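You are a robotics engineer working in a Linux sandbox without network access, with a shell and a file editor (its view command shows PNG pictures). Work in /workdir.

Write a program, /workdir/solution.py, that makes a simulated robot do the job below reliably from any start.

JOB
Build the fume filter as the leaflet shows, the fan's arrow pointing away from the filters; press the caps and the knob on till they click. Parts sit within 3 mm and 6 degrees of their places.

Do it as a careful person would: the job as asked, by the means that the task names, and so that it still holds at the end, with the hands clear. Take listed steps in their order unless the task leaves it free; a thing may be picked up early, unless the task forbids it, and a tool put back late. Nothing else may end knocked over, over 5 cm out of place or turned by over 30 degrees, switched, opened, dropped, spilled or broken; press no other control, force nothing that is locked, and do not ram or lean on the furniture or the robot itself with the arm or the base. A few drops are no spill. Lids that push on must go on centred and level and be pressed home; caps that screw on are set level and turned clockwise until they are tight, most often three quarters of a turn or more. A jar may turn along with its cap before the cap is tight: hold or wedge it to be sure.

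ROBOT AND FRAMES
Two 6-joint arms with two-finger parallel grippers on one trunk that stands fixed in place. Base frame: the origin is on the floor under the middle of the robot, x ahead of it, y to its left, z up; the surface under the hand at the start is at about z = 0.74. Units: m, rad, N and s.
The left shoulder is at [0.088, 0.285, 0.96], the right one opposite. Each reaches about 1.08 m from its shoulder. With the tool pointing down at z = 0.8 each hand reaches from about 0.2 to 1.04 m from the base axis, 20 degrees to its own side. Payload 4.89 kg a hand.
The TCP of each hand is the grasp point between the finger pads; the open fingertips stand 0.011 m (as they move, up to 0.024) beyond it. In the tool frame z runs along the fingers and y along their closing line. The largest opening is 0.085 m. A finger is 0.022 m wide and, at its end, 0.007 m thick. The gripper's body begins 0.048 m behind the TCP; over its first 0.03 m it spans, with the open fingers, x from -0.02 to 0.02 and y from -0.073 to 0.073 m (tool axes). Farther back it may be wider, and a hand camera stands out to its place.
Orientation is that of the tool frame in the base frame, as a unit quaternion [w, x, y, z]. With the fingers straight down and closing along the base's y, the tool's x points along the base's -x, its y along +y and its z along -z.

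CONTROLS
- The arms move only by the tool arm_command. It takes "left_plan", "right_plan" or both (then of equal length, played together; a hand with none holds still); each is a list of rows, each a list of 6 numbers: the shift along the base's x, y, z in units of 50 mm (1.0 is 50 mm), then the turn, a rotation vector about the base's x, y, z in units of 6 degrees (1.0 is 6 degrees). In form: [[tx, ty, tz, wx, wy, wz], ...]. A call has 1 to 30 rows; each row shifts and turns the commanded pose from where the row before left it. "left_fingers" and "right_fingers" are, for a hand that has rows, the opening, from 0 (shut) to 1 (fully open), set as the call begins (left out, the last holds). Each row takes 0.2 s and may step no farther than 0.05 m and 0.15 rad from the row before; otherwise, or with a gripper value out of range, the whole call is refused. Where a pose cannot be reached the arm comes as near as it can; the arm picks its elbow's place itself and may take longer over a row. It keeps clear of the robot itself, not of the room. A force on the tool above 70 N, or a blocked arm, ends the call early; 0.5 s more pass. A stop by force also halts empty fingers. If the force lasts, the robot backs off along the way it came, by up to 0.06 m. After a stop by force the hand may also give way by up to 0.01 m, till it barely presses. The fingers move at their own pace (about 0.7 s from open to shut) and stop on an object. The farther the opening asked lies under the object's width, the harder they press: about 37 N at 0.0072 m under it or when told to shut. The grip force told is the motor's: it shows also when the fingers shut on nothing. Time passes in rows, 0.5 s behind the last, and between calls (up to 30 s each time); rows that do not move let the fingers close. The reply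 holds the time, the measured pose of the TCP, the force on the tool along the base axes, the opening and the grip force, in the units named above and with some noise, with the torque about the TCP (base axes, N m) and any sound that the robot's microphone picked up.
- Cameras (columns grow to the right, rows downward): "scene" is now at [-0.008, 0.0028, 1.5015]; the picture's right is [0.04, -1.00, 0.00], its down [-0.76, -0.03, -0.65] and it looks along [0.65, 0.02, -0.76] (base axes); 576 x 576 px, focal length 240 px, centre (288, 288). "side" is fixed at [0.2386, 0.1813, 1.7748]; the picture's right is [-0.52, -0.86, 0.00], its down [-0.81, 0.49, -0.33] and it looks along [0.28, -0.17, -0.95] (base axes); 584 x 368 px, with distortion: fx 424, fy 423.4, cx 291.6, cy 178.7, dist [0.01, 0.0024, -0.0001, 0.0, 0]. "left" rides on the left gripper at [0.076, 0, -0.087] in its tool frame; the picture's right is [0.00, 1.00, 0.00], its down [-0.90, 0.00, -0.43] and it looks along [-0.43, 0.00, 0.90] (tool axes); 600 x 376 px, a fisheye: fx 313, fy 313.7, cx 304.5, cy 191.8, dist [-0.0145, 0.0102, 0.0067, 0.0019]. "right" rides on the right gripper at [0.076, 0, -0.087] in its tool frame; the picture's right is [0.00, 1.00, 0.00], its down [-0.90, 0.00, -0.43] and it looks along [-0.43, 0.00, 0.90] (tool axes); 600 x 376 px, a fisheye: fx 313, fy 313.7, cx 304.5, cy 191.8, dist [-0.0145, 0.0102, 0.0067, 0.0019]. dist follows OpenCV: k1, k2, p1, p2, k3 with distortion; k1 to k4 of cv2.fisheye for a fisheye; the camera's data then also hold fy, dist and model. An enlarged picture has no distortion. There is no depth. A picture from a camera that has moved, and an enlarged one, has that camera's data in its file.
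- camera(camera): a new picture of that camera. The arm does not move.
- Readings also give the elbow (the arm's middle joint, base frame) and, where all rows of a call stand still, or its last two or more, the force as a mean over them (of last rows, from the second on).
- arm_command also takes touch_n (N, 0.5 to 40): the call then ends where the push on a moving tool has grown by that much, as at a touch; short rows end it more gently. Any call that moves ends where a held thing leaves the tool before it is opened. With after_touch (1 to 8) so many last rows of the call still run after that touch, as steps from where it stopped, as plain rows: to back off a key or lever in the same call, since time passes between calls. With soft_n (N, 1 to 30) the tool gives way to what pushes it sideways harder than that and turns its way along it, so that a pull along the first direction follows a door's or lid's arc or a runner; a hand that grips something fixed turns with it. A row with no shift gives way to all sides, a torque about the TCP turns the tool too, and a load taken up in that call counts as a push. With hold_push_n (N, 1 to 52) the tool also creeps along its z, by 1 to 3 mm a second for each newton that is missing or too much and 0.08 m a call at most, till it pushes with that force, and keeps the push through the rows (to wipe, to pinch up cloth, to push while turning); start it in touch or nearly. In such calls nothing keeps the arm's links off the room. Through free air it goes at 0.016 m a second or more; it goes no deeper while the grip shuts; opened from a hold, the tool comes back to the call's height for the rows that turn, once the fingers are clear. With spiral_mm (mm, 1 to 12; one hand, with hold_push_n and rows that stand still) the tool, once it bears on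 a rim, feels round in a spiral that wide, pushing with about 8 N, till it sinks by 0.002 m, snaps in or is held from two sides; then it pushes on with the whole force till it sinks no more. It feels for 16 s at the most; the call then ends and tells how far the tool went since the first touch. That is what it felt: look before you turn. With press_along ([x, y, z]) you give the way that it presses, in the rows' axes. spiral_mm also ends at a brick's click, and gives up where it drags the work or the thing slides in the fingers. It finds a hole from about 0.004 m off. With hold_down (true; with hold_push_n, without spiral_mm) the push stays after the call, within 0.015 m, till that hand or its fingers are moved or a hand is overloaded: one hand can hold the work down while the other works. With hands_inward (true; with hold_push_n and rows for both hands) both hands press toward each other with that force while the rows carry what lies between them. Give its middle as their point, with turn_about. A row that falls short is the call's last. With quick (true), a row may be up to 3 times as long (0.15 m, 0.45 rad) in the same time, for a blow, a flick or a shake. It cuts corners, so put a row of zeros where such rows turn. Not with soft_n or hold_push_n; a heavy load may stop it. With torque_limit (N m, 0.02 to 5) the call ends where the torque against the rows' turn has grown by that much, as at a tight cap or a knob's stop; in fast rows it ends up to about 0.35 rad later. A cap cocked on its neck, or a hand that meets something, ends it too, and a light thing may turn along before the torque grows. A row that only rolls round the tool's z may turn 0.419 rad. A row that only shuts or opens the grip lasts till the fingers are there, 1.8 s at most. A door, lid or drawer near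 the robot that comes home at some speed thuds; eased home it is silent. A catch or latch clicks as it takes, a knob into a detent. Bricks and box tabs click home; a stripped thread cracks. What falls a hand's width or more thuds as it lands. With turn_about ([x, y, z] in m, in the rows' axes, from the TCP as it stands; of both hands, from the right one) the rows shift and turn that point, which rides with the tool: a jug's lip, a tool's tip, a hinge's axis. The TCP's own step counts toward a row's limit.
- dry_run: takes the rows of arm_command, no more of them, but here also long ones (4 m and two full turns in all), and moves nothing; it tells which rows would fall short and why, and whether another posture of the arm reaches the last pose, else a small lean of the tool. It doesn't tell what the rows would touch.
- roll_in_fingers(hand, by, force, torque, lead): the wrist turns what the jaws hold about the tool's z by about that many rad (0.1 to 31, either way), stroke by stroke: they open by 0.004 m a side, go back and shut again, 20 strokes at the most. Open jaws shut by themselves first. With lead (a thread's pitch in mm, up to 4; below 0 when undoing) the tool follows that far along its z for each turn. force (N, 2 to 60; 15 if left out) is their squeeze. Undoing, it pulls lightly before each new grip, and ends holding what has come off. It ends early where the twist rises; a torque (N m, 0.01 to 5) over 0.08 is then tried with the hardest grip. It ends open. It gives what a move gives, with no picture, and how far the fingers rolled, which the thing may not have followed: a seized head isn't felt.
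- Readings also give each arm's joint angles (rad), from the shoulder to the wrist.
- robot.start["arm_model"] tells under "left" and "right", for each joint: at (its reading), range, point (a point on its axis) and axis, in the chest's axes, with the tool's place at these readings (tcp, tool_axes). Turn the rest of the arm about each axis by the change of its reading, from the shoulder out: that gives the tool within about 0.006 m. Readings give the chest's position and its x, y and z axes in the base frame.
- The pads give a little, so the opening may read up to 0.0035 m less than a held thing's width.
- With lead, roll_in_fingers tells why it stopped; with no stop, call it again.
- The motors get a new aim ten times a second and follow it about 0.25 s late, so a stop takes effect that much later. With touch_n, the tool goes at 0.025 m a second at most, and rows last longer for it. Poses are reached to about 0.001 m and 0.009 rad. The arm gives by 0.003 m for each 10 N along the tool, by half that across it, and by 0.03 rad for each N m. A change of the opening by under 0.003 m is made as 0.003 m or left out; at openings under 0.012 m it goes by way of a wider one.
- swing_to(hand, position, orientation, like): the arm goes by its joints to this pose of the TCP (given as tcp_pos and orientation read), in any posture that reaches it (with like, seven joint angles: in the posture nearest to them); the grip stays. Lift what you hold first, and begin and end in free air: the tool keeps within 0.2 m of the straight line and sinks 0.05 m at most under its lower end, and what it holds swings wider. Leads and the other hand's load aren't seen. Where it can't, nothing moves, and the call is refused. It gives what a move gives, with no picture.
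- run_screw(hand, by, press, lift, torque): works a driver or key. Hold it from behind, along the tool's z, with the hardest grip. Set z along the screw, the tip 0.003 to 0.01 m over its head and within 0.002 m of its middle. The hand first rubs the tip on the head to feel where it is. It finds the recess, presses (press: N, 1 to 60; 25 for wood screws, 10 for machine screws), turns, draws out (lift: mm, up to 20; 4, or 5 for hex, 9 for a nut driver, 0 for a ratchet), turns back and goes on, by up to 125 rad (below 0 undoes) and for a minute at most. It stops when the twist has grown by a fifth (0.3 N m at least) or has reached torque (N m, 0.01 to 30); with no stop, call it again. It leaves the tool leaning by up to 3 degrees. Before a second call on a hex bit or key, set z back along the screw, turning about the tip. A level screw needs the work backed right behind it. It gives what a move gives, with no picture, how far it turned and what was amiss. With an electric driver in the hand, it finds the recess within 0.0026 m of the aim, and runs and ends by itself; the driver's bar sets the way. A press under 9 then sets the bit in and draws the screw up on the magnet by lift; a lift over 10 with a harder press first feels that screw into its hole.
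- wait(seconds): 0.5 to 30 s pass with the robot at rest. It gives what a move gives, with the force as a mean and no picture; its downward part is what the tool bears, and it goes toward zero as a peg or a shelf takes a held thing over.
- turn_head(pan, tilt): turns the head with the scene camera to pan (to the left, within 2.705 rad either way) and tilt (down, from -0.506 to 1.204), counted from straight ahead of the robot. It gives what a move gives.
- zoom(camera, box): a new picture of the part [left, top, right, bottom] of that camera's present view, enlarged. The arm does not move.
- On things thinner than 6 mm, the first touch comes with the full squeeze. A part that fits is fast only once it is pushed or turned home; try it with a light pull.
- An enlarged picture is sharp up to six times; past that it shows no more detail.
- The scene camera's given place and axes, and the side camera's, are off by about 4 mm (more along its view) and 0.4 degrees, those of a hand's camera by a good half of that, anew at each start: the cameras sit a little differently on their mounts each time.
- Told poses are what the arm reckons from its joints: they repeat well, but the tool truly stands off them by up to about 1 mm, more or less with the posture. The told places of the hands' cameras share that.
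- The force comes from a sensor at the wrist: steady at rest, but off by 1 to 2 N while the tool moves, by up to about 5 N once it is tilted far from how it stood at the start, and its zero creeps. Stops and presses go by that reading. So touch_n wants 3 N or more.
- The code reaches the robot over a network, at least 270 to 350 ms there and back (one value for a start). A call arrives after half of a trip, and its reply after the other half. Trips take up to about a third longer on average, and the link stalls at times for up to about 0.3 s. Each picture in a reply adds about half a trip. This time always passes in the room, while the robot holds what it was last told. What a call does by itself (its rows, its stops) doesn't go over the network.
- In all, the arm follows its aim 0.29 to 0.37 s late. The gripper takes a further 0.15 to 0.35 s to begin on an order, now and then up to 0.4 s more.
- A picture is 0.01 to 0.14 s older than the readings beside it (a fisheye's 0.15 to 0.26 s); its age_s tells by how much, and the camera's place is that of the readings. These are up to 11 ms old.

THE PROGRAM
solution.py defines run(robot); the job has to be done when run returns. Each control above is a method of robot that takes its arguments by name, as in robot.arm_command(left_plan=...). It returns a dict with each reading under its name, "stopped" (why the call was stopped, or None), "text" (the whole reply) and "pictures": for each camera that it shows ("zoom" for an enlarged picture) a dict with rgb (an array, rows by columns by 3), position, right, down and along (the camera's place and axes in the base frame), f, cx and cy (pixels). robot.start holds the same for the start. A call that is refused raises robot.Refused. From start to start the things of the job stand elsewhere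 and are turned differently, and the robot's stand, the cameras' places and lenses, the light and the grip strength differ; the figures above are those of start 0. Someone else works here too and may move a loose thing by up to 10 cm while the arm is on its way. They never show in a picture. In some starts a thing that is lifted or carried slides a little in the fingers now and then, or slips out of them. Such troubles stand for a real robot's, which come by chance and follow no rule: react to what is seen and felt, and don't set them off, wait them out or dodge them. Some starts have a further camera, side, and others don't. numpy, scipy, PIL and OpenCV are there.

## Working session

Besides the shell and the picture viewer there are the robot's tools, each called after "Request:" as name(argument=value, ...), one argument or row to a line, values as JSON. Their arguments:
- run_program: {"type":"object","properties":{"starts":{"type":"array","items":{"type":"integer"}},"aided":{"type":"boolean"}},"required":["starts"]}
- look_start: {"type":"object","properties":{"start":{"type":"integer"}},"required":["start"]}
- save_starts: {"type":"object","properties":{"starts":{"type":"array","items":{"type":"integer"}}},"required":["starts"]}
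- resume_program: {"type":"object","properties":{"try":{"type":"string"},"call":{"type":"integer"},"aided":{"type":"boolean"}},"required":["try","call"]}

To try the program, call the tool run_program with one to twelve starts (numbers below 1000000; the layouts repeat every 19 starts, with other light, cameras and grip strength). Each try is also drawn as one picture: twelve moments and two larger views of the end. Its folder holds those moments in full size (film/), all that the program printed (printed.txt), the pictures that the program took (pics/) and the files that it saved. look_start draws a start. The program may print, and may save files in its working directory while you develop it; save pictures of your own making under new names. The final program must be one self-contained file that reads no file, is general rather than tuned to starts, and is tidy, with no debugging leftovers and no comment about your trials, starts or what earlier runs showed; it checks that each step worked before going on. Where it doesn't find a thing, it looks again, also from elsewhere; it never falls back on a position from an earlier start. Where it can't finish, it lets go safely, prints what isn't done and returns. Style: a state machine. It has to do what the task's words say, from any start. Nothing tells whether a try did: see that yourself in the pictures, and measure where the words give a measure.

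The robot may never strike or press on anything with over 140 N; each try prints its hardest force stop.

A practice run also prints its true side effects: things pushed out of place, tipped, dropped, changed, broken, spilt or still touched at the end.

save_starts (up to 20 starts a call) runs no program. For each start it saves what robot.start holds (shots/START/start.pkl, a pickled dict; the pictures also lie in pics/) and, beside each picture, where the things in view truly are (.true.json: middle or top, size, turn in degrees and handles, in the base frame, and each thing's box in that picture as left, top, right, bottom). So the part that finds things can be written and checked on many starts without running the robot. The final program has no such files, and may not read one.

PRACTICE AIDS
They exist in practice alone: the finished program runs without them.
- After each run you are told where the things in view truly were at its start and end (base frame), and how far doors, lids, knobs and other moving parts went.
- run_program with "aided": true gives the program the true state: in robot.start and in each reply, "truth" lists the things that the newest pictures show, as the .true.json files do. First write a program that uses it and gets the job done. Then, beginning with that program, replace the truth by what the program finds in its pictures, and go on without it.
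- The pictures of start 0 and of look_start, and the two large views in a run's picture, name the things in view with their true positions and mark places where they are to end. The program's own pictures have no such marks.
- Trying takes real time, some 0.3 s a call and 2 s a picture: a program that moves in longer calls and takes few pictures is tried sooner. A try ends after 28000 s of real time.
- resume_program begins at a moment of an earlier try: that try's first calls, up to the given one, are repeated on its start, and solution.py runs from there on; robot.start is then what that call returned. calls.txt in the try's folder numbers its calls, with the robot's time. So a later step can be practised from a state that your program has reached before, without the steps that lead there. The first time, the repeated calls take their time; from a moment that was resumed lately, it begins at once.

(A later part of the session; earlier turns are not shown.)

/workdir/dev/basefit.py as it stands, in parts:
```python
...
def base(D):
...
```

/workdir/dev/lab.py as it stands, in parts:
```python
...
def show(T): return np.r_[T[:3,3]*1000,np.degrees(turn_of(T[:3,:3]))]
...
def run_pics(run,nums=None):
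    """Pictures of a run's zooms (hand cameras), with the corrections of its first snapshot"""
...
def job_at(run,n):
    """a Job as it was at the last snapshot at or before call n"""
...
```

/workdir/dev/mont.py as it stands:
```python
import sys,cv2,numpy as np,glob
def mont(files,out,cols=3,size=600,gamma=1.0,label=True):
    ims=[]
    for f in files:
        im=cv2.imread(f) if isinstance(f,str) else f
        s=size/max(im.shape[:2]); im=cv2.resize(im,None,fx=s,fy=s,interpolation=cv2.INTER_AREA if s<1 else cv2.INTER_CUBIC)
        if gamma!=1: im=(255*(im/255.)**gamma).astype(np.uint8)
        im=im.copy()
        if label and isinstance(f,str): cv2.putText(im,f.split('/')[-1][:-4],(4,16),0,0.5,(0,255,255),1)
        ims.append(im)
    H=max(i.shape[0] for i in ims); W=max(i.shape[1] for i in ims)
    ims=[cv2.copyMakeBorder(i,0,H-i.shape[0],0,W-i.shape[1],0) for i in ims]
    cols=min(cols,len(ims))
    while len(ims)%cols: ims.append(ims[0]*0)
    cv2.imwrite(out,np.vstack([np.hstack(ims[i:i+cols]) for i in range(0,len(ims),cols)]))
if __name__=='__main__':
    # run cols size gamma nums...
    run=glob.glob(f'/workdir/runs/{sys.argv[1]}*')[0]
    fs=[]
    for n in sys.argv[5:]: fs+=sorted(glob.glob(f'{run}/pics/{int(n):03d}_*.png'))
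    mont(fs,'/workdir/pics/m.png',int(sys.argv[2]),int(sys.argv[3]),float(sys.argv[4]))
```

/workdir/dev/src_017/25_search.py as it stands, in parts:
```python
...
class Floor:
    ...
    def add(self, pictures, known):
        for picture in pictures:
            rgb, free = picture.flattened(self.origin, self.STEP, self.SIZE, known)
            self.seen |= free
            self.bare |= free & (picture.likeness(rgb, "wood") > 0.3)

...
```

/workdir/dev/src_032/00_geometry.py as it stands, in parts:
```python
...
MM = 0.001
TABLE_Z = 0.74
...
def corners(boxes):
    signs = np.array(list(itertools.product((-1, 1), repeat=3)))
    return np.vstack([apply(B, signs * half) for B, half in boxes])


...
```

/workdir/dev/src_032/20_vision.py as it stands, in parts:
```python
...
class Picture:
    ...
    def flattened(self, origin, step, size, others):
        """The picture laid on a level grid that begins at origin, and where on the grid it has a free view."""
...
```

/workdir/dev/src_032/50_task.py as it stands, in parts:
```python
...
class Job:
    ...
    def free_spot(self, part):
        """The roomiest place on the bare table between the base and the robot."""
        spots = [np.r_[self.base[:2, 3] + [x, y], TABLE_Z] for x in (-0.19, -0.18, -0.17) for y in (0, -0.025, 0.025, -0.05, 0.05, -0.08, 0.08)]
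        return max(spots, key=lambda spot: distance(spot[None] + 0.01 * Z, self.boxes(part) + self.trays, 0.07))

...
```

View /workdir/pics/m.png

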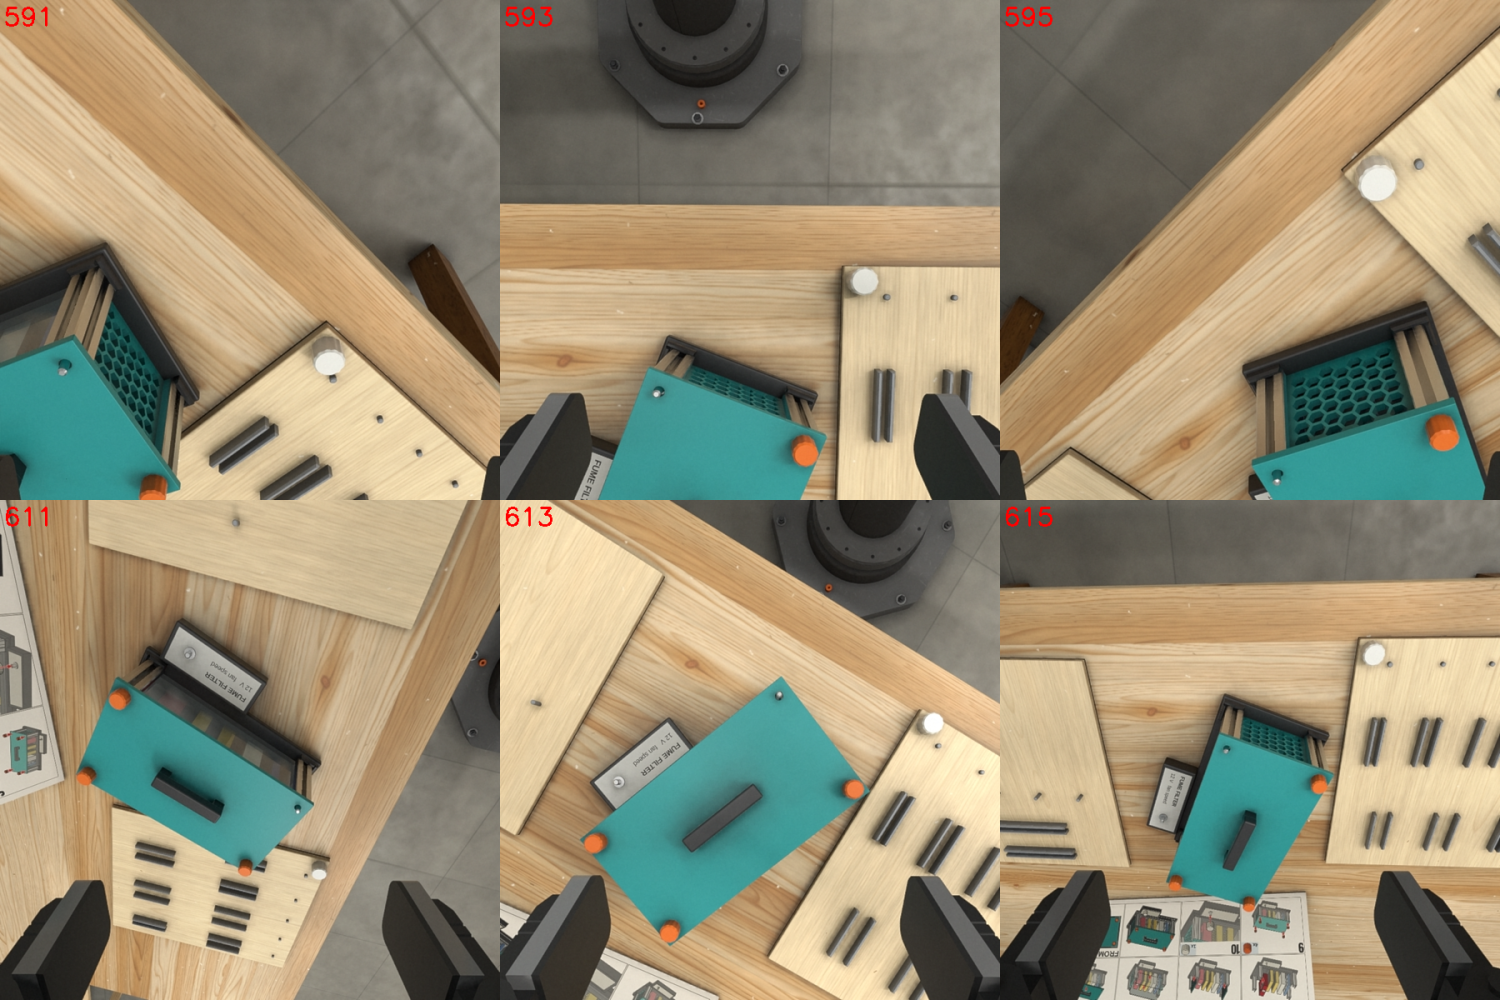

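```bash
cd /workdir; cat dev/src/30_arm.py
```

```text
# ---------------------------------------------------------------- arms

FULL_OPENING = 0.0853
WRIST_TO_TCP, WRIST_LINK, WRIST_OFFSET, ARM_LENGTH = 0.242, 0.1, 0.134, 0.817
HALF_TABLE = 0.64
CARRY_Z, CLEAR_Z = TABLE_Z + 0.135, TABLE_Z + 0.13
STILL = [0.0] * 6


def fingertip(opening):
    """How far the fingertips stand beyond the TCP."""
    return 0.0244 - 0.057 + np.sqrt(0.057 ** 2 - (opening / 2 - 0.0053) ** 2)


def gripper_boxes(opening):
    """In the tool frame: the two pads and fingers, then the knuckles, the body, the wrist and the camera."""
    y, tip = opening / 2 / MM, fingertip(opening) / MM
    return ([box(-11, 11, s * y, s * (y + 7), tip - 38, tip) for s in (-1, 1)]
            + [box(-9, 9, s * (y + 7), s * (y + 13.2), tip - 40, tip - 6) for s in (-1, 1)]
            + [box(-19, 19, s * min(y, max(y - 14, 10)), s * (y + 32), -52, tip - 39) for s in (-1, 1)]
            + [box(-20, 20, -73, 73, -90, -50), box(-36, 36, -36, 36, -290, -76),
               box(30, 100, -15, 15, -120, -76), box(-59, -30, -18, 18, -120, -74)])


HAND = corners(gripper_boxes(FULL_OPENING))


def upward(tool):
    """The steepest way up along the pads."""
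    return unit(Z - tool[2, 1] * tool[:3, 1])


class Slipped(Exception):
    """The held part has left the fingers."""


class Arm(Camera):
    """An arm with its gripper and camera. load holds the boxes of what it carries, in the tool frame; width is the opening on it."""

    def __init__(self, robot, name):
        self.robot, self.name = robot, name
        self.side = 1 if name == "left" else -1
        self.shoulder = np.array(robot.start["chest position"]) + robot.start["arm_model"][name]["point"][0]
        self.middle, self.keep_out, self.load, self.width, self.clicked = -0.07 * self.side, [], [], 0.0, False
        self.read(robot.start)
        self.lens = robot.start["pictures"][name]
        self.mount = inverse(self.pose) @ camera_pose(self.lens)

    def read(self, reply):
        w, x, y, z = reply[self.name + "_orientation"]
        self.pose = pose(reply[self.name + "_tcp_pos"], Rotation.from_quat([x, y, z, w]).as_matrix())
        self.opening = reply[self.name + "_opening"]
        self.clicked |= any("heard" in line and ("snap" in line or "click" in line) for line in reply["text"].splitlines())
        if self.load and (self.opening < max(self.width - 3 * MM, MM) or "left the tool" in str(reply["stopped"])):
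            self.load = []
            raise Slipped
        return reply

    def posture(self, T):
        """For a tool pose: the reach that is left, the arm's heading, its last joint's angle and points along its wrist."""
        wrist = T[:3, 3] - WRIST_TO_TCP * T[:3, 2]
        out = wrist - self.shoulder
        pan = heading(out) + self.side * np.arcsin(WRIST_OFFSET / max(np.hypot(out[0], out[1]), 1.5 * WRIST_OFFSET))
        across = np.array([-np.sin(pan), np.cos(pan), 0])
        link = unit(np.cross(T[:3, 2], across))
        span = np.linalg.norm(out - WRIST_LINK * link + self.side * WRIST_OFFSET * across)
        roll = np.arctan2(link @ -T[:3, 1], -link @ T[:3, 0])
        housing = wrist - WRIST_LINK * link + self.side * np.linspace(-0.04, 0.2, 7)[:, None] * across
        return ARM_LENGTH - span, pan, roll, housing

    def overhangs(self, T, housing):
        """Whether wrist or hand would stand out past the table's end, where there may be a wall."""
        return (self.side * (np.r_[housing[-1, 1], HAND @ T[1, :3] + T[1, 3]] - self.middle)).max() > HALF_TABLE

    def reaches(self, T, spare=0.006):
        left, _, roll, housing = self.posture(T)
        return spare < left < 0.52 and abs(roll) < 2.9 and not self.overhangs(T, housing)

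    @property
    def rest(self):
        return pose([0.35, self.middle + 0.42 * self.side, 1.17], DOWN)

    def way(self, start, goal):
        """Poses from start to goal, a row apart, turning the way round that the last joint allows."""
        tilts = [swing(-Z, T[:3, 2]) for T in (start, goal)]
        yaws = [heading(-turn(-t) @ T[:3, 0]) for t, T in zip(tilts, (start, goal))]
        allowed = sum(self.posture(goal)[1:3]) - sum(self.posture(start)[1:3])
        spin = allowed + wrap(yaws[1] - yaws[0] - allowed)
        angle = np.hypot(spin, np.linalg.norm(tilts[1] - tilts[0])) * 1.1
        count = int(max(np.linalg.norm(goal[:3, 3] - start[:3, 3]) / 0.045, angle / 0.14)) + 1
        return [pose(start[:3, 3] + s * (goal[:3, 3] - start[:3, 3]),
                     turn(tilts[0] + s * (tilts[1] - tilts[0])) @ turn((yaws[0] + s * spin) * Z) @ DOWN)
                for s in np.arange(1, count + 1) / count]

    def aloft(self, T):
        """The nearest pose within reach in which gripper and load clear all that stands on the table."""
        points = corners(gripper_boxes(0.02) + self.load)
        T = shifted(T, max(CARRY_Z - apply(T, points)[:, 2].min(), 0) * Z)
        for _ in range(80):
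            left, _, _, housing = self.posture(T)
            if self.overhangs(T, housing):
                T = shifted(T, -3 * MM * self.side * Y)
            elif left < 0.004 or distance(apply(T, points), self.keep_out) < 0.012:
                T = shifted(T, 3 * MM * level(self.shoulder - T[:3, 3]))
            else:
                break
        return T

    def hover(self, tool):
        """The pose above a grasp from which the fingers come down by feel."""
        heights = np.linspace(max(0.035, CLEAR_Z - tool[2, 3]), 0.035, 8)
        poses = [shifted(tool, height * upward(tool)) for height in heights]
        return next((T for T in poses if self.reaches(T)), poses[-1])

    def play(self, steps, opening=None, **options):
        """Runs rows given as shift (m) and turn (rad); tells whether a stop ended them."""
        steps = np.array(steps, float)
        shifts = np.diff(np.round(np.cumsum(steps[:, :3], 0), 4), axis=0, prepend=0)
        rows = np.c_[shifts / 0.05, np.degrees(steps[:, 3:]) / 6].tolist()
        if opening is not None:
            options[self.name + "_fingers"] = float(np.clip(opening / FULL_OPENING, 0, 1))
        for first in range(0, len(rows), 30):
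            if self.read(self.robot.arm_command(**{self.name + "_plan": rows[first:first + 30]}, **options))["stopped"]:
                return True
        return False

    def move(self, *goals, opening=None, **options):
        path = [self.pose]
        for goal in goals:
            path += self.way(path[-1], goal)
        return self.play([difference(b, a) for a, b in zip(path, path[1:])] + [STILL] * 2, opening, **options)

    def travel(self, goal, opening=None):
        """Goes up, across and down to the goal; tells whether it got there."""
        for _ in range(2):
            up, over = self.aloft(self.pose), self.aloft(goal)
            stopped = self.move(up, up, *[self.aloft(T) for T in self.way(up, over)], over, goal, opening=opening)
            if stopped or near(self.pose, goal, 4 * MM, 0.04):
                return not stopped
        return False

    def park(self):
        if not near(self.pose, self.aloft(self.rest), 0.03, 0.1):
            self.travel(self.aloft(self.rest))

    def shift(self, d, step=0.04, **options):
        count = int(np.linalg.norm(d) / step) + 1
        return self.play([np.r_[np.asarray(d) / count, 0, 0, 0]] * count + [STILL], **options)

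    def fingers(self, opening):
        """Sets the opening and waits till the fingers stand."""
        self.play([STILL] * 5, opening)
        for _ in range(4):
            before = self.opening
            self.play([STILL])
            if abs(self.opening - before) < 0.3 * MM:
                break

    def push_home(self, most):
        """Pushes down, harder step by step, till something clicks. The arm gives away from its shoulder, so the push leans toward it."""
        way = unit(0.1 * level(self.shoulder - self.pose[:3, 3]) - Z)
        for force in range(12, most + 1, 4):
            if self.clicked or self.play([STILL] * 6, hold_push_n=force, press_along=way.tolist()):
                break

    def settle(self, goal, point, rise, within=0.2 * MM, angle=0.003):
        """Brings a point of the tool frame exactly over its place at the goal pose.

        The arm leaves out very small steps, so each correction is made as the end of a larger one, rise higher up.
        """
        for attempt in range(10):
            if not near(self.pose, goal, 0.012, 0.05):
                return
            spin = difference(goal, self.pose)[3:]
            turning = np.abs(spin) > np.array([0.008, 0.008, angle]) * (1 + attempt / 8)
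            spin = spin * turning
            miss = apply(goal, point) - self.pose[:3, 3] - turn(spin) @ self.pose[:3, :3] @ point
            moving = np.r_[np.abs(miss[:2]) > within * (1 + attempt / 8), False]
            if not (moving.any() or turning.any()):
                return
            away = np.r_[moving * 10 * MM * np.array([-1, self.side, 0]), turning * np.array([0.04, 0.04, 0.09])]
            back = np.r_[miss * moving - away[:3], turn_of(turn(spin) @ turn(-away[3:]))]
            count = int(rise / 0.04) + 1
            up, down = np.r_[rise * Z, 0, 0, 0] / count, np.r_[(miss[2] - rise) * Z, 0, 0, 0] / count
            self.play([up] * count + [away, STILL, back, STILL] + [down] * count + [STILL])

    def facing(self, target, eye):
        """A tool pose near eye in which the camera looks at the target, with the tool as upright as can be."""
        for _ in range(40):
            options = []
            for yaw in np.radians(np.arange(-120, 121, 15)):
                R = turn(yaw * Z) @ DOWN
                lean = swing(R @ self.mount[:3, :3] @ unit(Z - 0.1 * Y), unit(target - eye))
                T = pose(eye - turn(lean) @ R @ self.mount[:3, 3], turn(lean) @ R)
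                if self.reaches(T, 0.02):
                    options.append((np.linalg.norm(lean) + 0.12 * abs(yaw), T))
            if options:
                return min(options, key=lambda option: option[0])[1]
            eye = eye + 0.015 * level(np.array([0.5, self.middle + 0.2 * self.side, 0]) - eye)
        return self.pose

    def eye(self, T=None):
        return (self.pose if T is None else T) @ self.mount @ self.correction

    def pixels(self, points):
        """Where points lie in the hand camera's whole (fisheye) picture."""
        local = apply(inverse(self.eye()), points)
        radius = np.maximum(np.hypot(local[:, 0], local[:, 1]), 1e-9)
        theta = np.arctan2(radius, local[:, 2])
        return local[:, :2] * (self.lens["f"] * theta / radius)[:, None] + [self.lens["cx"], self.lens["cy"]]

    def look(self, points, margin=0.0):
        """An enlarged picture of the part of the view that holds these points, with a margin around them."""
        height, width = self.lens["rgb"].shape[:2]
        around = (np.reshape(points, (-1, 1, 3)) + margin * np.array(AXES)).reshape(-1, 3)
        reply = self.robot.zoom(camera=self.name, box=square_around(self.pixels(around), width, height))
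        return Picture(reply["pictures"]["zoom"], self, placed(self.pose, gripper_boxes(self.opening)))
```

```bash
cd /workdir; cat dev/src/00_geometry.py; sed -n 95,191p dev/src/10_models.py
```

```text
"""Builds the fume filter: finds each part with the cameras, carries it to the base and checks that it sits."""
import functools
import itertools
from collections import Counter
from dataclasses import dataclass

import cv2
import numpy as np
from scipy.ndimage import gaussian_filter1d
from scipy.spatial.transform import Rotation

MM = 0.001
TABLE_Z = 0.74
TRAY = 9 * MM
RAIL_TOP = TABLE_Z + TRAY + 13 * MM
X, Y, Z = np.eye(3)
AXES = (Z, -Z, X, -X, Y, -Y)
DOWN = np.diag([-1.0, 1.0, -1.0])


# ---------------------------------------------------------------- geometry

def turn(vector):
    return Rotation.from_rotvec(vector).as_matrix()


def turn_of(R):
    return Rotation.from_matrix(R).as_rotvec()


def pose(p=(0, 0, 0), R=np.eye(3)):
    T = np.eye(4)
    T[:3, :3], T[:3, 3] = R, p
    return T


def inverse(T):
    return pose(-T[:3, :3].T @ T[:3, 3], T[:3, :3].T)


def apply(T, points):
    return np.asarray(points) @ T[:3, :3].T + T[:3, 3]


def shifted(T, d):
    return pose(T[:3, 3] + d, T[:3, :3])


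def unit(v):
    return v / np.maximum(np.linalg.norm(v, axis=-1, keepdims=True), 1e-12)


def wrap(angle):
    return (angle + np.pi) % (2 * np.pi) - np.pi


def heading(v):
    return np.arctan2(v[1], v[0])


def swing(a, b):
    """The shortest turn that takes direction a to direction b, as a rotation vector."""
    axis = np.cross(a, b)
    return unit(axis) * np.arctan2(np.linalg.norm(axis), a @ b)


def upended(up):
    """A turn that points one of the six axes upward."""
    return turn(swing(up, Z) if up[2] > -0.9 else np.pi * X)


def upper_axis(T):
    return max(AXES, key=lambda axis: T[2, :3] @ axis)


def level(v):
    return unit(v * [1, 1, 0])


def nudged(T, step):
    return pose(T[:3, 3] + step[:3], turn(step[3:]) @ T[:3, :3])


def difference(A, B):
    """The shift and the turn that take pose B to pose A."""
    return np.r_[A[:3, 3] - B[:3, 3], turn_of(A[:3, :3] @ B[:3, :3].T)]


def near(A, B, shift, angle):
    off = difference(A, B)
    return np.linalg.norm(off[:3]) < shift and np.linalg.norm(off[3:]) < angle


def box(x0, x1, y0, y1, z0, z1):
    """A box from its limits in mm, as (pose, half sizes)."""
    low, high = np.array([x0, y0, z0]) * MM, np.array([x1, y1, z1]) * MM
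    return pose((low + high) / 2), np.abs(high - low) / 2


def placed(T, boxes):
    return [(T @ B, half) for B, half in boxes]


def corners(boxes):
    signs = np.array(list(itertools.product((-1, 1), repeat=3)))
    return np.vstack([apply(B, signs * half) for B, half in boxes])


def skin(boxes, step):
    """Points spread over the surfaces of the boxes."""
    points = []
    for B, half in boxes:
        grid = np.stack(np.meshgrid(*[np.linspace(-h, h, int(2 * h / step) + 2) for h in half]), -1).reshape(-1, 3)
        points.append(apply(B, grid[(np.abs(grid) > half - 1e-6).any(1)]))
    return np.vstack(points)


def distance(points, boxes, far=0.03):
    """The least distance from the points to the boxes (below 0 inside), up to far."""
    low, high = points.min(0), points.max(0)
    for B, half in boxes:
        extent = np.abs(B[:3, :3]) @ half + far
        if (B[:3, 3] + extent > low).all() and (B[:3, 3] - extent < high).all():
            q = np.abs((points - B[:3, 3]) @ B[:3, :3]) - half
            far = min(far, (np.linalg.norm(np.maximum(q, 0), axis=1) + np.minimum(q.max(1), 0)).min())
    return far


def entry(eye, rays, boxes, grow):
    """After how many of their lengths the rays from the eye enter one of the boxes (made larger by grow)."""
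    first = np.full(len(rays), np.inf)
    for B, half in boxes:
        origin = (eye - B[:3, 3]) @ B[:3, :3]
        if (np.abs(origin) < half + grow).all():
            continue
        local = rays @ B[:3, :3] + 1e-12
        a, b = (-half - grow - origin) / local, (half + grow - origin) / local
        enter, leave = np.minimum(a, b).max(1), np.maximum(a, b).min(1)
        first = np.where((enter < leave) & (leave > 0), np.minimum(first, enter), first)
    return first


def hidden(points, eye, boxes, grow):
    return entry(eye, points - eye, boxes, grow) < 1


        edges += straight((x + 6 * s, -36, 20), (x + 6 * s, 36, 20), Z, s * X, 12, shade=-1)
    return Shape("base", (236, 136, 0), "black", boxes, edges, 1)


def leaflet_shape():
    """Known by the line where it stands on the table; it leans back from there and faces the robot within 30 degrees."""
    edges = polygon([(0, 210), (0, -210)], 0) + polygon([(0, -210), (0, 210)], 0, colour="wood")
    boxes = [box(z * 0.55 - 20, 320 - z * 0.55, -220, 220, z - 30, z) for z in range(30, 271, 30)]
    return Shape("leaflet", (30, 420, 0), "white", boxes, edges, 6)


def post_shape():
    side = polygon([(5.1, -2.8), (5.1, 2.8)], 41, step=3)
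    for z, face in ((41, Z), (-41, -Z)):
        for line in ([(10, -8.7), (10, -3.5)], [(10, 3.5), (10, 8.7)], [(8.3, 3.1), (9.8, 3.1)], [(9.8, -3.1), (8.3, -3.1)],
                     [(5.6, 3.6), (7.2, 5.1)], [(7.2, -5.1), (5.6, -3.6)]):
            side += polygon(line, z, face, step=3)
    side += polygon([(5.1, -2.8), (5.1, 2.8)], -41, -Z, step=3)
    for s in (-1, 1):
        side += straight((10, 3.1 * s, -41), (10, 3.1 * s, 41), X, -s * Y, 14)
    edges = [row for k in range(4) for row in turned(side, turn(k * np.pi / 2 * Z))] + uprights(0, 0, 10, -41, 41, 1.2)
    edges += ring(0, 0, 41, 2.85, shade=1, colour="black") + ring(0, 0, -41, 2.85, -Z, shade=1, colour="black")
    return Shape("post", (20, 20, 82), "white", [box(-9.7, 9.7, -9.7, 9.7, -41, 41)], edges, 4, True)


def slab_shape(name, size, colour, cut=0, drawing=(), spots=()):
    """A cassette or panel, thin along x; cut is how far its corners are cut off."""
    x, y, z = np.array(size) / 2
    edges = list(drawing)
    for s, t in itertools.product((-1, 1), repeat=2):
        edges += straight((s * x, cut - y, t * z), (s * x, y - cut, t * z), t * Z, s * X)
        edges += straight((s * x, t * y, cut - z), (s * x, t * y, z - cut), t * Y, s * X)
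        edges += straight((-x, s * (y - cut), t * z), (x, s * (y - cut), t * z), t * Z, unit(s * Y + t * Z * (cut > 0)), 2.4)
        if cut:
            edges += straight((-x, s * y, t * (z - cut)), (x, s * y, t * (z - cut)), s * Y, unit(s * Y + t * Z), 2.4)
    boxes = [box(-x, x, cut - y, y - cut, -z, z)] + [box(-x, x, -y, y, cut - z, z - cut)] * (cut > 0)
    return Shape(name, size, colour, boxes, edges, 1 if drawing else 2, not drawing, spots)


def lid_shape():
    edges = frame(-112, 112, -62, 62, -8) + frame(-112, 112, -62, 62, -14, -Z)
    edges += frame(-38, 38, -7, 7, 13.5, Z, 0.7, colour="black", step=4)
    edges += [row for x, y in RODS for row in ring(x, y, -8, 3.4, colour="black")]
    return Shape("lid", (224, 124, 28), "teal", [box(-112, 112, -62, 62, -14, -8), box(-37.5, 37.5, -6.5, 6.5, -8, 13)], edges, 2)


def button_shape(name, radius, height, colour):
    """A knurled cap or knob with a bevelled top and a bore from below."""
    h, inner = height / 2, radius * 0.68
    edges = ring(0, 0, h, radius - 1.35, count=16) + ring(0, 0, h - 1.6, radius - 0.15, count=24)
    edges += ring(0, 0, -h, radius - 0.15, -Z, 24) + uprights(0, 0, radius - 0.1, -h, h - 1.6, radius - 0.1)
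    boxes = [B for a in (0, np.pi / 4) for B in placed(pose(R=turn(a * Z)), [box(-inner, inner, -inner, inner, -h, h)])]
    return Shape(name, (2 * radius, 2 * radius, height), colour, boxes, edges, 0)


ARROW = polygon([(-10, -5), (0, -5), (0, -13), (11, 0), (0, 13), (0, 5), (-10, 5), (-10, -5)], 40.2,
                step=4, shade=-1, colour="white")
ARROW_SPOTS = (marks([(-3, 0, 40), (2.3, 7, 40), (2.3, -7, 40)], Z, "white") + marks([(-2.3, 8, 40), (-2.3, -8, 40)], Z, "red")
               + marks([(0, 0, -40)], -Z, "red") + marks([(0, 43, 0)], Y, "red") + marks([(0, -43, 0)], -Y, "red"))
BASE, LEAFLET, POST, LID = base_shape(), leaflet_shape(), post_shape(), lid_shape()
BOARD = Shape("tray", (320, 270, 9), "wood", [box(-160, 160, -135, 135, -4.5, 4.5)], frame(-159.8, 159.8, -134.8, 134.8, 4.5), 2)
SCREEN = slab_shape("dust screen", (10, 86, 80), "blue")
PLEATED = slab_shape("pleated filter", (22, 86, 80), "white")
CARBON = slab_shape("carbon cassette", (16, 86, 80), "yellow")
FAN = slab_shape("fan", (25, 86, 80), "red", drawing=ARROW, spots=ARROW_SPOTS)
GRILLE = slab_shape("end grille", (5, 88, 81), "teal", 2)
WINDOW = slab_shape("side window", (5, 188, 81), "glass", 2)
CAP = button_shape("cap", 8, 14, "orange")
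KNOB = button_shape("knob", 10.9, 17, "white")


def place(x, y, z, across=False):
    return pose(np.array([x, y, z]) * MM, turn(across * np.pi / 2 * Z))


def assembly(parts):
    """The base with the parts on it as one shape; of those only the posts and the lid sit firmly enough to measure by."""
    edges, boxes = list(BASE.edges), list(BASE.boxes)
    for shape, T in parts:
        if shape in (POST, LID):
            edges += [np.r_[row[:3] + T[:3, 3], row[3:]] for row in turned(shape.edges, T[:3, :3])]
        if shape is not WINDOW:
            boxes += placed(T, shape.boxes)
    return Shape("assembly", BASE.size, BASE.colour, boxes, edges, 1)


# The leaflet's steps: each part and where its middle belongs on the base.
STEPS = ([(POST, place(x, y, PLATE + 41)) for x, y in RODS]
         + [(shape, place(x, 0, PLATE + 40))
            for shape, x in ((SCREEN, -71.5), (PLEATED, -39.5), (CARBON, -4.5), (CARBON, 27.5), (FAN, 64))]
         + [(GRILLE, place(x, 0, PLATE + 40.5)) for x in (-100, 100)]
         + [(WINDOW, place(0, y, PLATE + 40.5, across=True)) for y in (-50, 50)]
         + [(LID, place(0, 0, POST_TOP + 14))]
         + [(CAP, place(x, y, LID_TOP + 7)) for x, y in RODS]
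         + [(KNOB, place(*SHAFT, COLLAR_TOP + 8.5))])
```

```bash
cd /workdir; cat tools_truth.py; python3 tools_truth.py 17 | head -30; cat dev/lab.py | head -70; ls runs | grep -c . ; ls runs | grep ^03
```

```text
import json,glob,pickle,sys
def truth(s):
    seen={}
    for f in sorted(glob.glob(f'shots/{s}/pics/*.true.json')):
        for t in json.load(open(f))['things']:
            seen[(t['name'],tuple(t['centre']))]=t
    return sorted(seen.values(),key=lambda t:(t['name'],t['centre']))
if __name__=='__main__':
    for s in map(int,sys.argv[1:]):
        d=pickle.load(open(f'shots/{s}/start.pkl','rb'))
        print('==',s,d['left_tcp_pos'],d['right_tcp_pos'],d['chest position'],d['head pan, tilt'])
        for t in truth(s):
            print('  ',t['name'],t['centre'],t['size'],t['yaw'],t['tilt'],{k:v for k,v in t.items() if k not in('name','centre','size','yaw','tilt','box','foot_top_z')} or '')
== 17 [0.5323, 0.3013, 1.1193] [0.5857, -0.1748, 1.13] [0.0002, 0.0, 0.9598] [0.019, 0.826]
   carbon cassette [0.66, 0.425, 0.789] [0.016, 0.086, 0.08] -90.0 0 
   carbon cassette [0.795, 0.255, 0.789] [0.016, 0.086, 0.08] -90.0 0 
   dust screen [0.66, 0.285, 0.789] [0.01, 0.086, 0.08] -90.0 0 
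   end grille [0.66, 0.225, 0.789] [0.005, 0.088, 0.081] -90.0 0 
   end grille [0.795, 0.42, 0.789] [0.005, 0.088, 0.081] -90.0 0 
   filter base [0.729, 0.047, 0.794] [0.236, 0.18, 0.108] -21.0 0 
   filter fan [0.66, 0.355, 0.789] [0.025, 0.086, 0.08] 90.0 0 
   filter lid [0.619, -0.321, 0.763] [0.224, 0.124, 0.028] -108.0 0 
   pleated filter [0.922, 0.447, 0.751] [0.022, 0.086, 0.08] -54.0 90 
   rod cap [0.57, 0.43, 0.756] [0.016, 0.016, 0.014] -90.0 0 
   side window [0.801, -0.252, 0.789] [0.005, 0.188, 0.081] -1.0 0 
   side window [0.851, -0.254, 0.789] [0.005, 0.188, 0.081] -1.0 0 
   slotted post [0.741, -0.341, 0.79] [0.02, 0.02, 0.082] -79.0 0 
   slotted post [0.742, -0.281, 0.79] [0.02, 0.02, 0.082] -86.0 0 
   slotted post [0.744, -0.221, 0.79] [0.02, 0.02, 0.082] -93.0 0 
   slotted post [0.745, -0.161, 0.79] [0.02, 0.02, 0.082] -100.0 0 
"""dev helpers: load sources, data, draw overlays"""
import glob,pickle,json,sys,os
for f in sorted(glob.glob('/workdir/dev/src/[0-7]*.py')): exec(compile(open(f).read(),f,'exec'),globals())
sys.path.insert(0,'/workdir/dev')
from mont import mont
np.set_printoptions(precision=2,suppress=True,linewidth=160)
class Cam:
    def __init__(s): s.correction=np.eye(4); s.gain=np.ones(3)
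def load8(path):
    d=pickle.load(open(path,'rb')); cams={n:Cam() for n in('left','right',None)}
    for p in d['pics']:
        p['pic']=Picture(p['data'],cams[p['hand']],placed(p['tool'],gripper_boxes(p['opening'])) if p['hand'] else [])
    d['cams']=cams
    return d
def draw(pic,items,gamma=0.7,up=1):
    im=(255*(pic.rgb[...,::-1]/255)**gamma).astype(np.uint8).copy()
    if up!=1: im=cv2.resize(im,None,fx=up,fy=up,interpolation=cv2.INTER_CUBIC)
    for it in items:
        shape,T=it[:2]; others=it[2] if len(it)>2 else ()
        pts,al,out,sh,_=outline(shape,T,pic,others)
        if not len(pts): continue
        a=(pic.project(pts-al*0.6)+.5)*up-.5; b=(pic.project(pts+al*0.6)+.5)*up-.5
        for p,q in zip(a,b): cv2.line(im,tuple((p*16).astype(int).tolist()),tuple((q*16).astype(int).tolist()),(255,0,255),1,cv2.LINE_AA,4)
    return im
def show(T): return np.r_[T[:3,3]*1000,np.degrees(turn_of(T[:3,:3]))]
def dimfit(builder,D,free,groups,widths,spread,cam_sig=(1e-9,1e-9),others=(),verbose=True):
    """groups: list of dict(T,pics,cam); joint fit of dims, poses, camera corrections"""
    n=len(free)
    for g in groups: g.setdefault('T0',g['T'].copy())
    for width in np.array(widths)*MM:
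        S=builder(D); dE=[]
        for k in free:
            for eps in(1e-3,-1e-3):
                E2=builder({**D,k:D[k]+eps}).edges
                if E2.shape==S.edges.shape: dE.append((E2-S.edges)/eps); break
            else: dE.append(S.edges*0)
        dE=np.array(dE).reshape(n,*S.edges.shape)
        N=n+12*len(groups); H=np.zeros((N,N)); b=np.zeros(N); H[:n,:n]+=np.eye(n)/2.0**2; res=[]
        for gi,g in enumerate(groups):
            sl=np.r_[np.arange(n),n+12*gi+np.arange(12)]
            st=np.diag(1/np.square(list(g.get('spread',spread))+[cam_sig[0]]*3+[cam_sig[1]]*3))
            T=g['T']; c=g['cam'].correction
            gone=np.r_[T[:3,3]-g['T0'][:3,3],turn_of(T[:3,:3]@g['T0'][:3,:3].T),c[:3,3],turn_of(c[:3,:3])]*np.r_[np.ones(6),np.ones(6)*(cam_sig[0]>1e-8)]
            H[np.ix_(sl[n:],sl[n:])]+=st; b[sl[n:]]-=st@gone
            for pic in g['pics']:
                J,offs,ws,sc=probe(S,T,pic,g.get('others',others),np.diag([width]*3+[0]*3))
                if not len(J): continue
                _,_,out,_,keep=outline(S,T,pic,g.get('others',others))
                Jd=np.stack([((dE[i][keep,:3]@T[:3,:3].T+dE[i][keep,12:13]*out)*J[:,:3]).sum(1) for i in range(n)],1) if n else np.zeros((len(J),0))
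                J=np.c_[Jd,J]
                ag=ws/(1+(offs/np.hypot(1.2,width*sc)[:,None])**2)**2; bi=ag.argmax(1); r_=np.arange(len(J))
                off,w=offs[r_,bi],ag[r_,bi]/np.hypot(.8,.3*MM*sc)**2
                H[np.ix_(sl,sl)]+=J.T@(J*w[:,None]); b[sl]+=J.T@(w*off); res.append(np.c_[off,w])
        x=np.linalg.solve(H,b)
        for i,k in enumerate(free): D[k]+=x[i]
        for gi,g in enumerate(groups):
            s=x[n+12*gi:n+12*gi+12]; g['T']=nudged(g['T'],s[:6]); g['cam'].correction=g['cam'].correction@pose(s[6:9],turn(s[9:]))
    sd=np.sqrt(np.diag(np.linalg.inv(H)))[:n]; res=np.vstack(res)
    if verbose: print(' '.join(f'{k}={D[k]:.2f}({s:.2f})' for k,s in zip(free,sd)),'| median px',np.median(np.abs(res[:,0])).round(2))
def run_pics(run,nums=None):
    """Pictures of a run's zooms (hand cameras), with the corrections of its first snapshot"""
    d=glob.glob(f'/workdir/runs/{run}*')[0]; snap=pickle.load(open(sorted(glob.glob(d+'/snap*.pkl'))[0],'rb'))
    zs=sorted(glob.glob(d+'/pics/*_zoom.json'),key=lambda f:int(os.path.basename(f).split('_')[0]))
    calls=[int(l.split()[0]) for l in open(d+'/calls.txt') if l.split()[-1]=='zoom']
    hand,o,state={}, {}, ('l',85)
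    import re
    lines={int(m.group(1)):(m.group(2),float(m.group(3))) for m in (re.match(r'\s+#(\d+) \d+s ([lr]) .* o ([\d.]+)',l) for l in open(d+'/log.txt')) if m}
    out={}
    for n,f in zip(calls,zs):
        if nums is not None and n not in nums: continue
143
030_start188
031_start209
032_start217
032_start218
032_start219
032_start220
032_start221
032_start222
032_start223
032_start224
032_start225
032_start226
032_start227
032_start228
```

```bash
cd /workdir; sed -n 70,120p dev/lab.py; cat dev/t9.py; cat > dev/t30.py <<'EOF'
from lab import *
ims=[]
for run in sorted(glob.glob('/workdir/runs/032_start*'))+sorted(glob.glob('/workdir/runs/022_start*')):
    name=os.path.basename(run)
    snaps=sorted(glob.glob(run+'/snap*.pkl'))
    n=int(os.path.basename(snaps[0])[4:8])
    job=job_at(name,n)
    tr=[(corners([b])[:,0].min(),b[0][1,3]) for b in job.trays]
    print(name,int(name.split('start')[1])%19,show(job.base).round(),'trays front',[(round(a*1000),round(b*1000)) for a,b in tr],'spot',(job.free_spot(None)*1000).round())
EOF
cd dev; ./py t30.py
```

```text
        if nums is not None and n not in nums: continue
        data=json.load(open(f)); data['rgb']=cv2.imread(f[:-4]+'png')[...,::-1]
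        if len(data['rgb'])!=600: continue
        h,op=lines[max(k for k in lines if k<n)]; a=snap['arms'][h=='r']; cam=Cam(); cam.correction=a[0]; cam.gain=snap.get('gains',[np.ones(3)]*2)[h=='r']
        out[n]=Picture(data,cam,placed(camera_pose(data)@inverse(a[3]),gripper_boxes(op/1000))); out[n].data=data
    return out,snap
SH=dict(BASE=BASE, POST=POST, LID=LID, SCREEN=SCREEN, PLEATED=PLEATED, CARBON=CARBON, FAN=FAN, GRILLE=GRILLE, WINDOW=WINDOW, CAP=CAP, KNOB=KNOB)
class FakeRobot:
    class Refused(Exception): pass
    def __init__(s): s.start=pickle.load(open('/workdir/shots/0/start.pkl','rb'))
def job_at(run,n):
    """a Job as it was at the last snapshot at or before call n"""
    d=glob.glob(f'/workdir/runs/{run}*')[0]; f=[f for f in sorted(glob.glob(d+'/snap*.pkl')) if int(f[-8:-4])<=n][-1]
    snap=pickle.load(open(f,'rb')); job=Job(FakeRobot())
    job.base,job.leaflet=snap['base'],snap['leaflet']; job.loose=[Part(SH[s],T,m) for s,T,m,c in snap['loose']]; job.ready=True; job.clutter=snap.get('clutter',job.clutter); job.barred=snap.get('barred',[])
    job.built,job.steps=([(SH[s],T) for s,T in snap[k]] for k in('built','steps'))
    job.trays=snap['trays'] if 'trays' in snap else old_trays(run,job); job.exact=int(snap['n'])==n and 'trays' in snap
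    for arm,a in zip(job.arms,snap['arms']):
        arm.correction,arm.middle,arm.mount,arm.keep_out,arm.shoulder=a[0],a[1],a[3],job.leaflet,a[4]; arm.pose=arm.aloft(arm.rest)
    return job
def old_trays(run,job):
    f=glob.glob(f'/workdir/runs/{run}*')[0]+'/trays.pkl'
    if not os.path.exists(f):
        pics,snap=run_pics(run,range(1,45)); P=[pics[k] for k in sorted(pics)]; j=Job(FakeRobot()); j.base,j.leaflet=snap['base'],snap['leaflet']
        pickle.dump([b for area in j.areas()[:2] for b in find_tray(P[5:8]+P[13:16],area,j.screens())],open(f,'wb'))
    return pickle.load(open(f,'rb'))
from lab import *
job=job_at(sys.argv[1],int(sys.argv[2]))
print('base',show(job.base))
for s,T in job.built: print(' built',s.name,show(T))
for p in job.loose: print(' loose',p.shape.name,show(p.pose),round(p.merit,2))
print('strays',[p.shape.name for p in job.strays()])
for p in job.loose:
    if p.shape is job.shape:
        pl=job.planner(p); print('first',pl.first.min(1),'last',pl.last.min(1),'direct',pl.direct.cost)
032_start217 8 [706.  13. 740.  -0.   0. -93.] trays front [(486, 340), (499, -274)] spot [516.  13. 740.]
032_start218 9 [655. -69. 740.   0.  -0. -90.] trays front [(448, 235), (445, -359)] spot [465. -69. 740.]
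032_start219 10 [704.  46. 740.   0.  -0. -90.] trays front [(497, 326), (508, -278)] spot [514.  46. 740.]
032_start220 11 [607.  28. 740.   0.   0.  85.] trays front [(443, 325), (460, -271)] spot [417.  28. 740.]
032_start221 12 [650.  46. 740.  -0.  -0. -90.] trays front [(444, 326), (445, -256)] spot [460.  46. 740.]
032_start222 13 [696. -45. 740.  -0.  -0. -93.] trays front [(445, 274), (413, -325)] spot [506. -45. 740.]
032_start223 14 [749. -74. 740.   0.   0.  97.] trays front [(546, 225), (548, -374)] spot [559. -74. 740.]
032_start224 15 [720.  92. 740.   0.   0. -97.] trays front [(443, 375), (457, -220)] spot [530.  92. 740.]
032_start225 16 [697.  35. 740.  -0.  -0.   7.] trays front [(496, 327), (501, -265)] spot [507.  35. 740.]
032_start226 17 [737.  67. 740.   0.   0. -21.] trays front [(543, 326), (557, -251)] spot [547. 117. 740.]
032_start227 18 [814. 100. 740.  -0.   0. -88.] trays front [(594, 375), (604, -216)] spot [624. 100. 740.]
032_start228 0 [624.  24. 740.   0.  -0. -87.] trays front [(394, 330), (395, -272)] spot [434.  24. 740.]
022_start191 1 [737. 101. 740.  -0.  -0.  -4.] trays front [(542, 390), (546, -215)] spot [547. 101. 740.]
022_start192 2 [769. -12. 740.   0.  -0. -88.] trays front [(547, 274), (554, -313)] spot [579. -12. 740.]
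022_start193 3 [828.  42. 740.   0.   0. -82.] trays front [(593, 327), (602, -259)] spot [638.  42. 740.]
022_start194 4 [719.  28. 740.   0.  -0. -86.] trays front [(446, 324), (448, -277)] spot [529.  28. 740.]
022_start195 5 [ 756.  -25.  740.    0.   -0. -171.] trays front [(546, 274), (564, -319)] spot [566. -25. 740.]
022_start196 6 [ 846. -134.  740.   -0.    0.  -94.] trays front [(603, 184), (599, -431)] spot [ 656. -134.  740.]
022_start197 7 [835. -22. 740.   0.   0. -88.] trays front [(586, 279), (611, -313)] spot [645. -22. 740.]
022_start198 8 [705.  13. 740.   0.  -0. -93.] trays front [(489, 340), (498, -275)] spot [515.  13. 740.]
022_start199 9 [655. -70. 740.  -0.   0. -90.] trays front [(449, 235), (444, -359)] spot [465. -70. 740.]
022_start200 10 [705.  47. 740.  -0.   0. -89.] trays front [(494, 325), (508, -278)] spot [515.  47. 740.]
022_start201 11 [607.  28. 740.   0.   0.  85.] trays front [(446, 327), (460, -271)] spot [417.  28. 740.]
022_start202 12 [649.  47. 740.   0.  -0. -90.] trays front [(446, 327), (444, -255)] spot [459.  47. 740.]
```

```bash
cd /workdir; cat > dev/t31.py <<'EOF'
from lab import *
ims=[]
seen=set()
for run in sorted(glob.glob('/workdir/runs/032_start*'))+sorted(glob.glob('/workdir/runs/022_start*')):
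    name=os.path.basename(run); L=int(name.split('start')[1])%19
    if L in seen: continue
    seen.add(L)
    snaps=sorted(glob.glob(run+'/snap*.pkl'))
    n=int(os.path.basename(snaps[0])[4:8])
    job=job_at(name,n)
    pics,_=run_pics(name,range(1,n+1))
    P=[pics[k] for k in sorted(pics)][-3:]
    b=job.base[:3,3]
    origin=np.array([b[0]-0.4,b[1]-0.15,TABLE_Z])
    acc=np.zeros((300,400,3)); w=np.zeros((300,400,1))+1e-6
    for p in P:
        rgb,free=p.flattened(origin,MM,(400,300),[])
        acc+=rgb*free[...,None]; w+=free[...,None]
    im=(acc/w)[...,::-1].clip(0,255).astype(np.uint8).copy()
    prof=np.median((acc/w)[100:200],axis=0); warm=(prof[:,0]-prof[:,2])/(prof.sum(1)+1); ok=w[100:200,:,0].min(0)>0.5
    k=next((i for i in range(1,390) if ok[i] and (warm[i:i+10]>0.09).all()),-1)
    tf=min(corners([t])[:,0].min() for t in job.trays); tm=np.mean([t[0][0,3] for t in job.trays])
    print(L,'edge',round(origin[0]*1000+k),'first seen',round(origin[0]*1000+ok.argmax()),'base-edge',400-k,'tray front-edge',round((tf-origin[0])*1000-k),'tray mid-edge',round((tm-origin[0])*1000-k),'spot-edge',round((job.free_spot(None)[0]-origin[0])*1000-k))
    cv2.line(im,(k,0),(k,20),(0,0,255),1); s=((job.free_spot(None)-origin)*1000).astype(int); cv2.circle(im,(int(s[0]),int(s[1])),6,(255,0,0),1)
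    cv2.putText(im,str(L),(4,290),0,1,(0,0,255),2)
    ims.append(im)
rows=[np.hstack(ims[i:i+5]+[np.zeros_like(ims[0])]*(5-len(ims[i:i+5]))) for i in range(0,len(ims),5)]
cv2.imwrite('/workdir/pics/m.png',cv2.resize(np.vstack(rows),None,fx=.75,fy=.75,interpolation=cv2.INTER_AREA))
EOF
cd dev; ./py t31.py
```

```text
8 edge 441 first seen 311 base-edge 265 tray front-edge 46 tray mid-edge 220 spot-edge 75
9 edge 390 first seen 255 base-edge 265 tray front-edge 55 tray mid-edge 222 spot-edge 75
10 edge 445 first seen 308 base-edge 259 tray front-edge 51 tray mid-edge 218 spot-edge 69
11 edge 385 first seen 209 base-edge 222 tray front-edge 57 tray mid-edge 228 spot-edge 32
12 edge 390 first seen 250 base-edge 260 tray front-edge 54 tray mid-edge 215 spot-edge 70
13 edge 394 first seen 298 base-edge 302 tray front-edge 19 tray mid-edge 196 spot-edge 112
14 edge 492 first seen 353 base-edge 257 tray front-edge 54 tray mid-edge 220 spot-edge 67
15 edge 393 first seen 325 base-edge 327 tray front-edge 50 tray mid-edge 220 spot-edge 137
16 edge 442 first seen 297 base-edge 255 tray front-edge 54 tray mid-edge 223 spot-edge 65
17 edge 489 first seen 339 base-edge 248 tray front-edge 54 tray mid-edge 223 spot-edge 58
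18 edge 542 first seen 414 base-edge 272 tray front-edge 52 tray mid-edge 224 spot-edge 82
0 edge 343 first seen 224 base-edge 281 tray front-edge 51 tray mid-edge 213 spot-edge 91
1 edge 491 first seen 340 base-edge 246 tray front-edge 51 tray mid-edge 214 spot-edge 56
2 edge 495 first seen 371 base-edge 274 tray front-edge 52 tray mid-edge 220 spot-edge 84
3 edge 542 first seen 431 base-edge 286 tray front-edge 51 tray mid-edge 220 spot-edge 96
4 edge 396 first seen 319 base-edge 323 tray front-edge 50 tray mid-edge 212 spot-edge 133
5 edge 492 first seen 359 base-edge 264 tray front-edge 53 tray mid-edge 223 spot-edge 74
6 edge 543 first seen 499 base-edge 303 tray front-edge 56 tray mid-edge 223 spot-edge 113
7 edge 544 first seen 453 base-edge 291 tray front-edge 42 tray mid-edge 223 spot-edge 101
```

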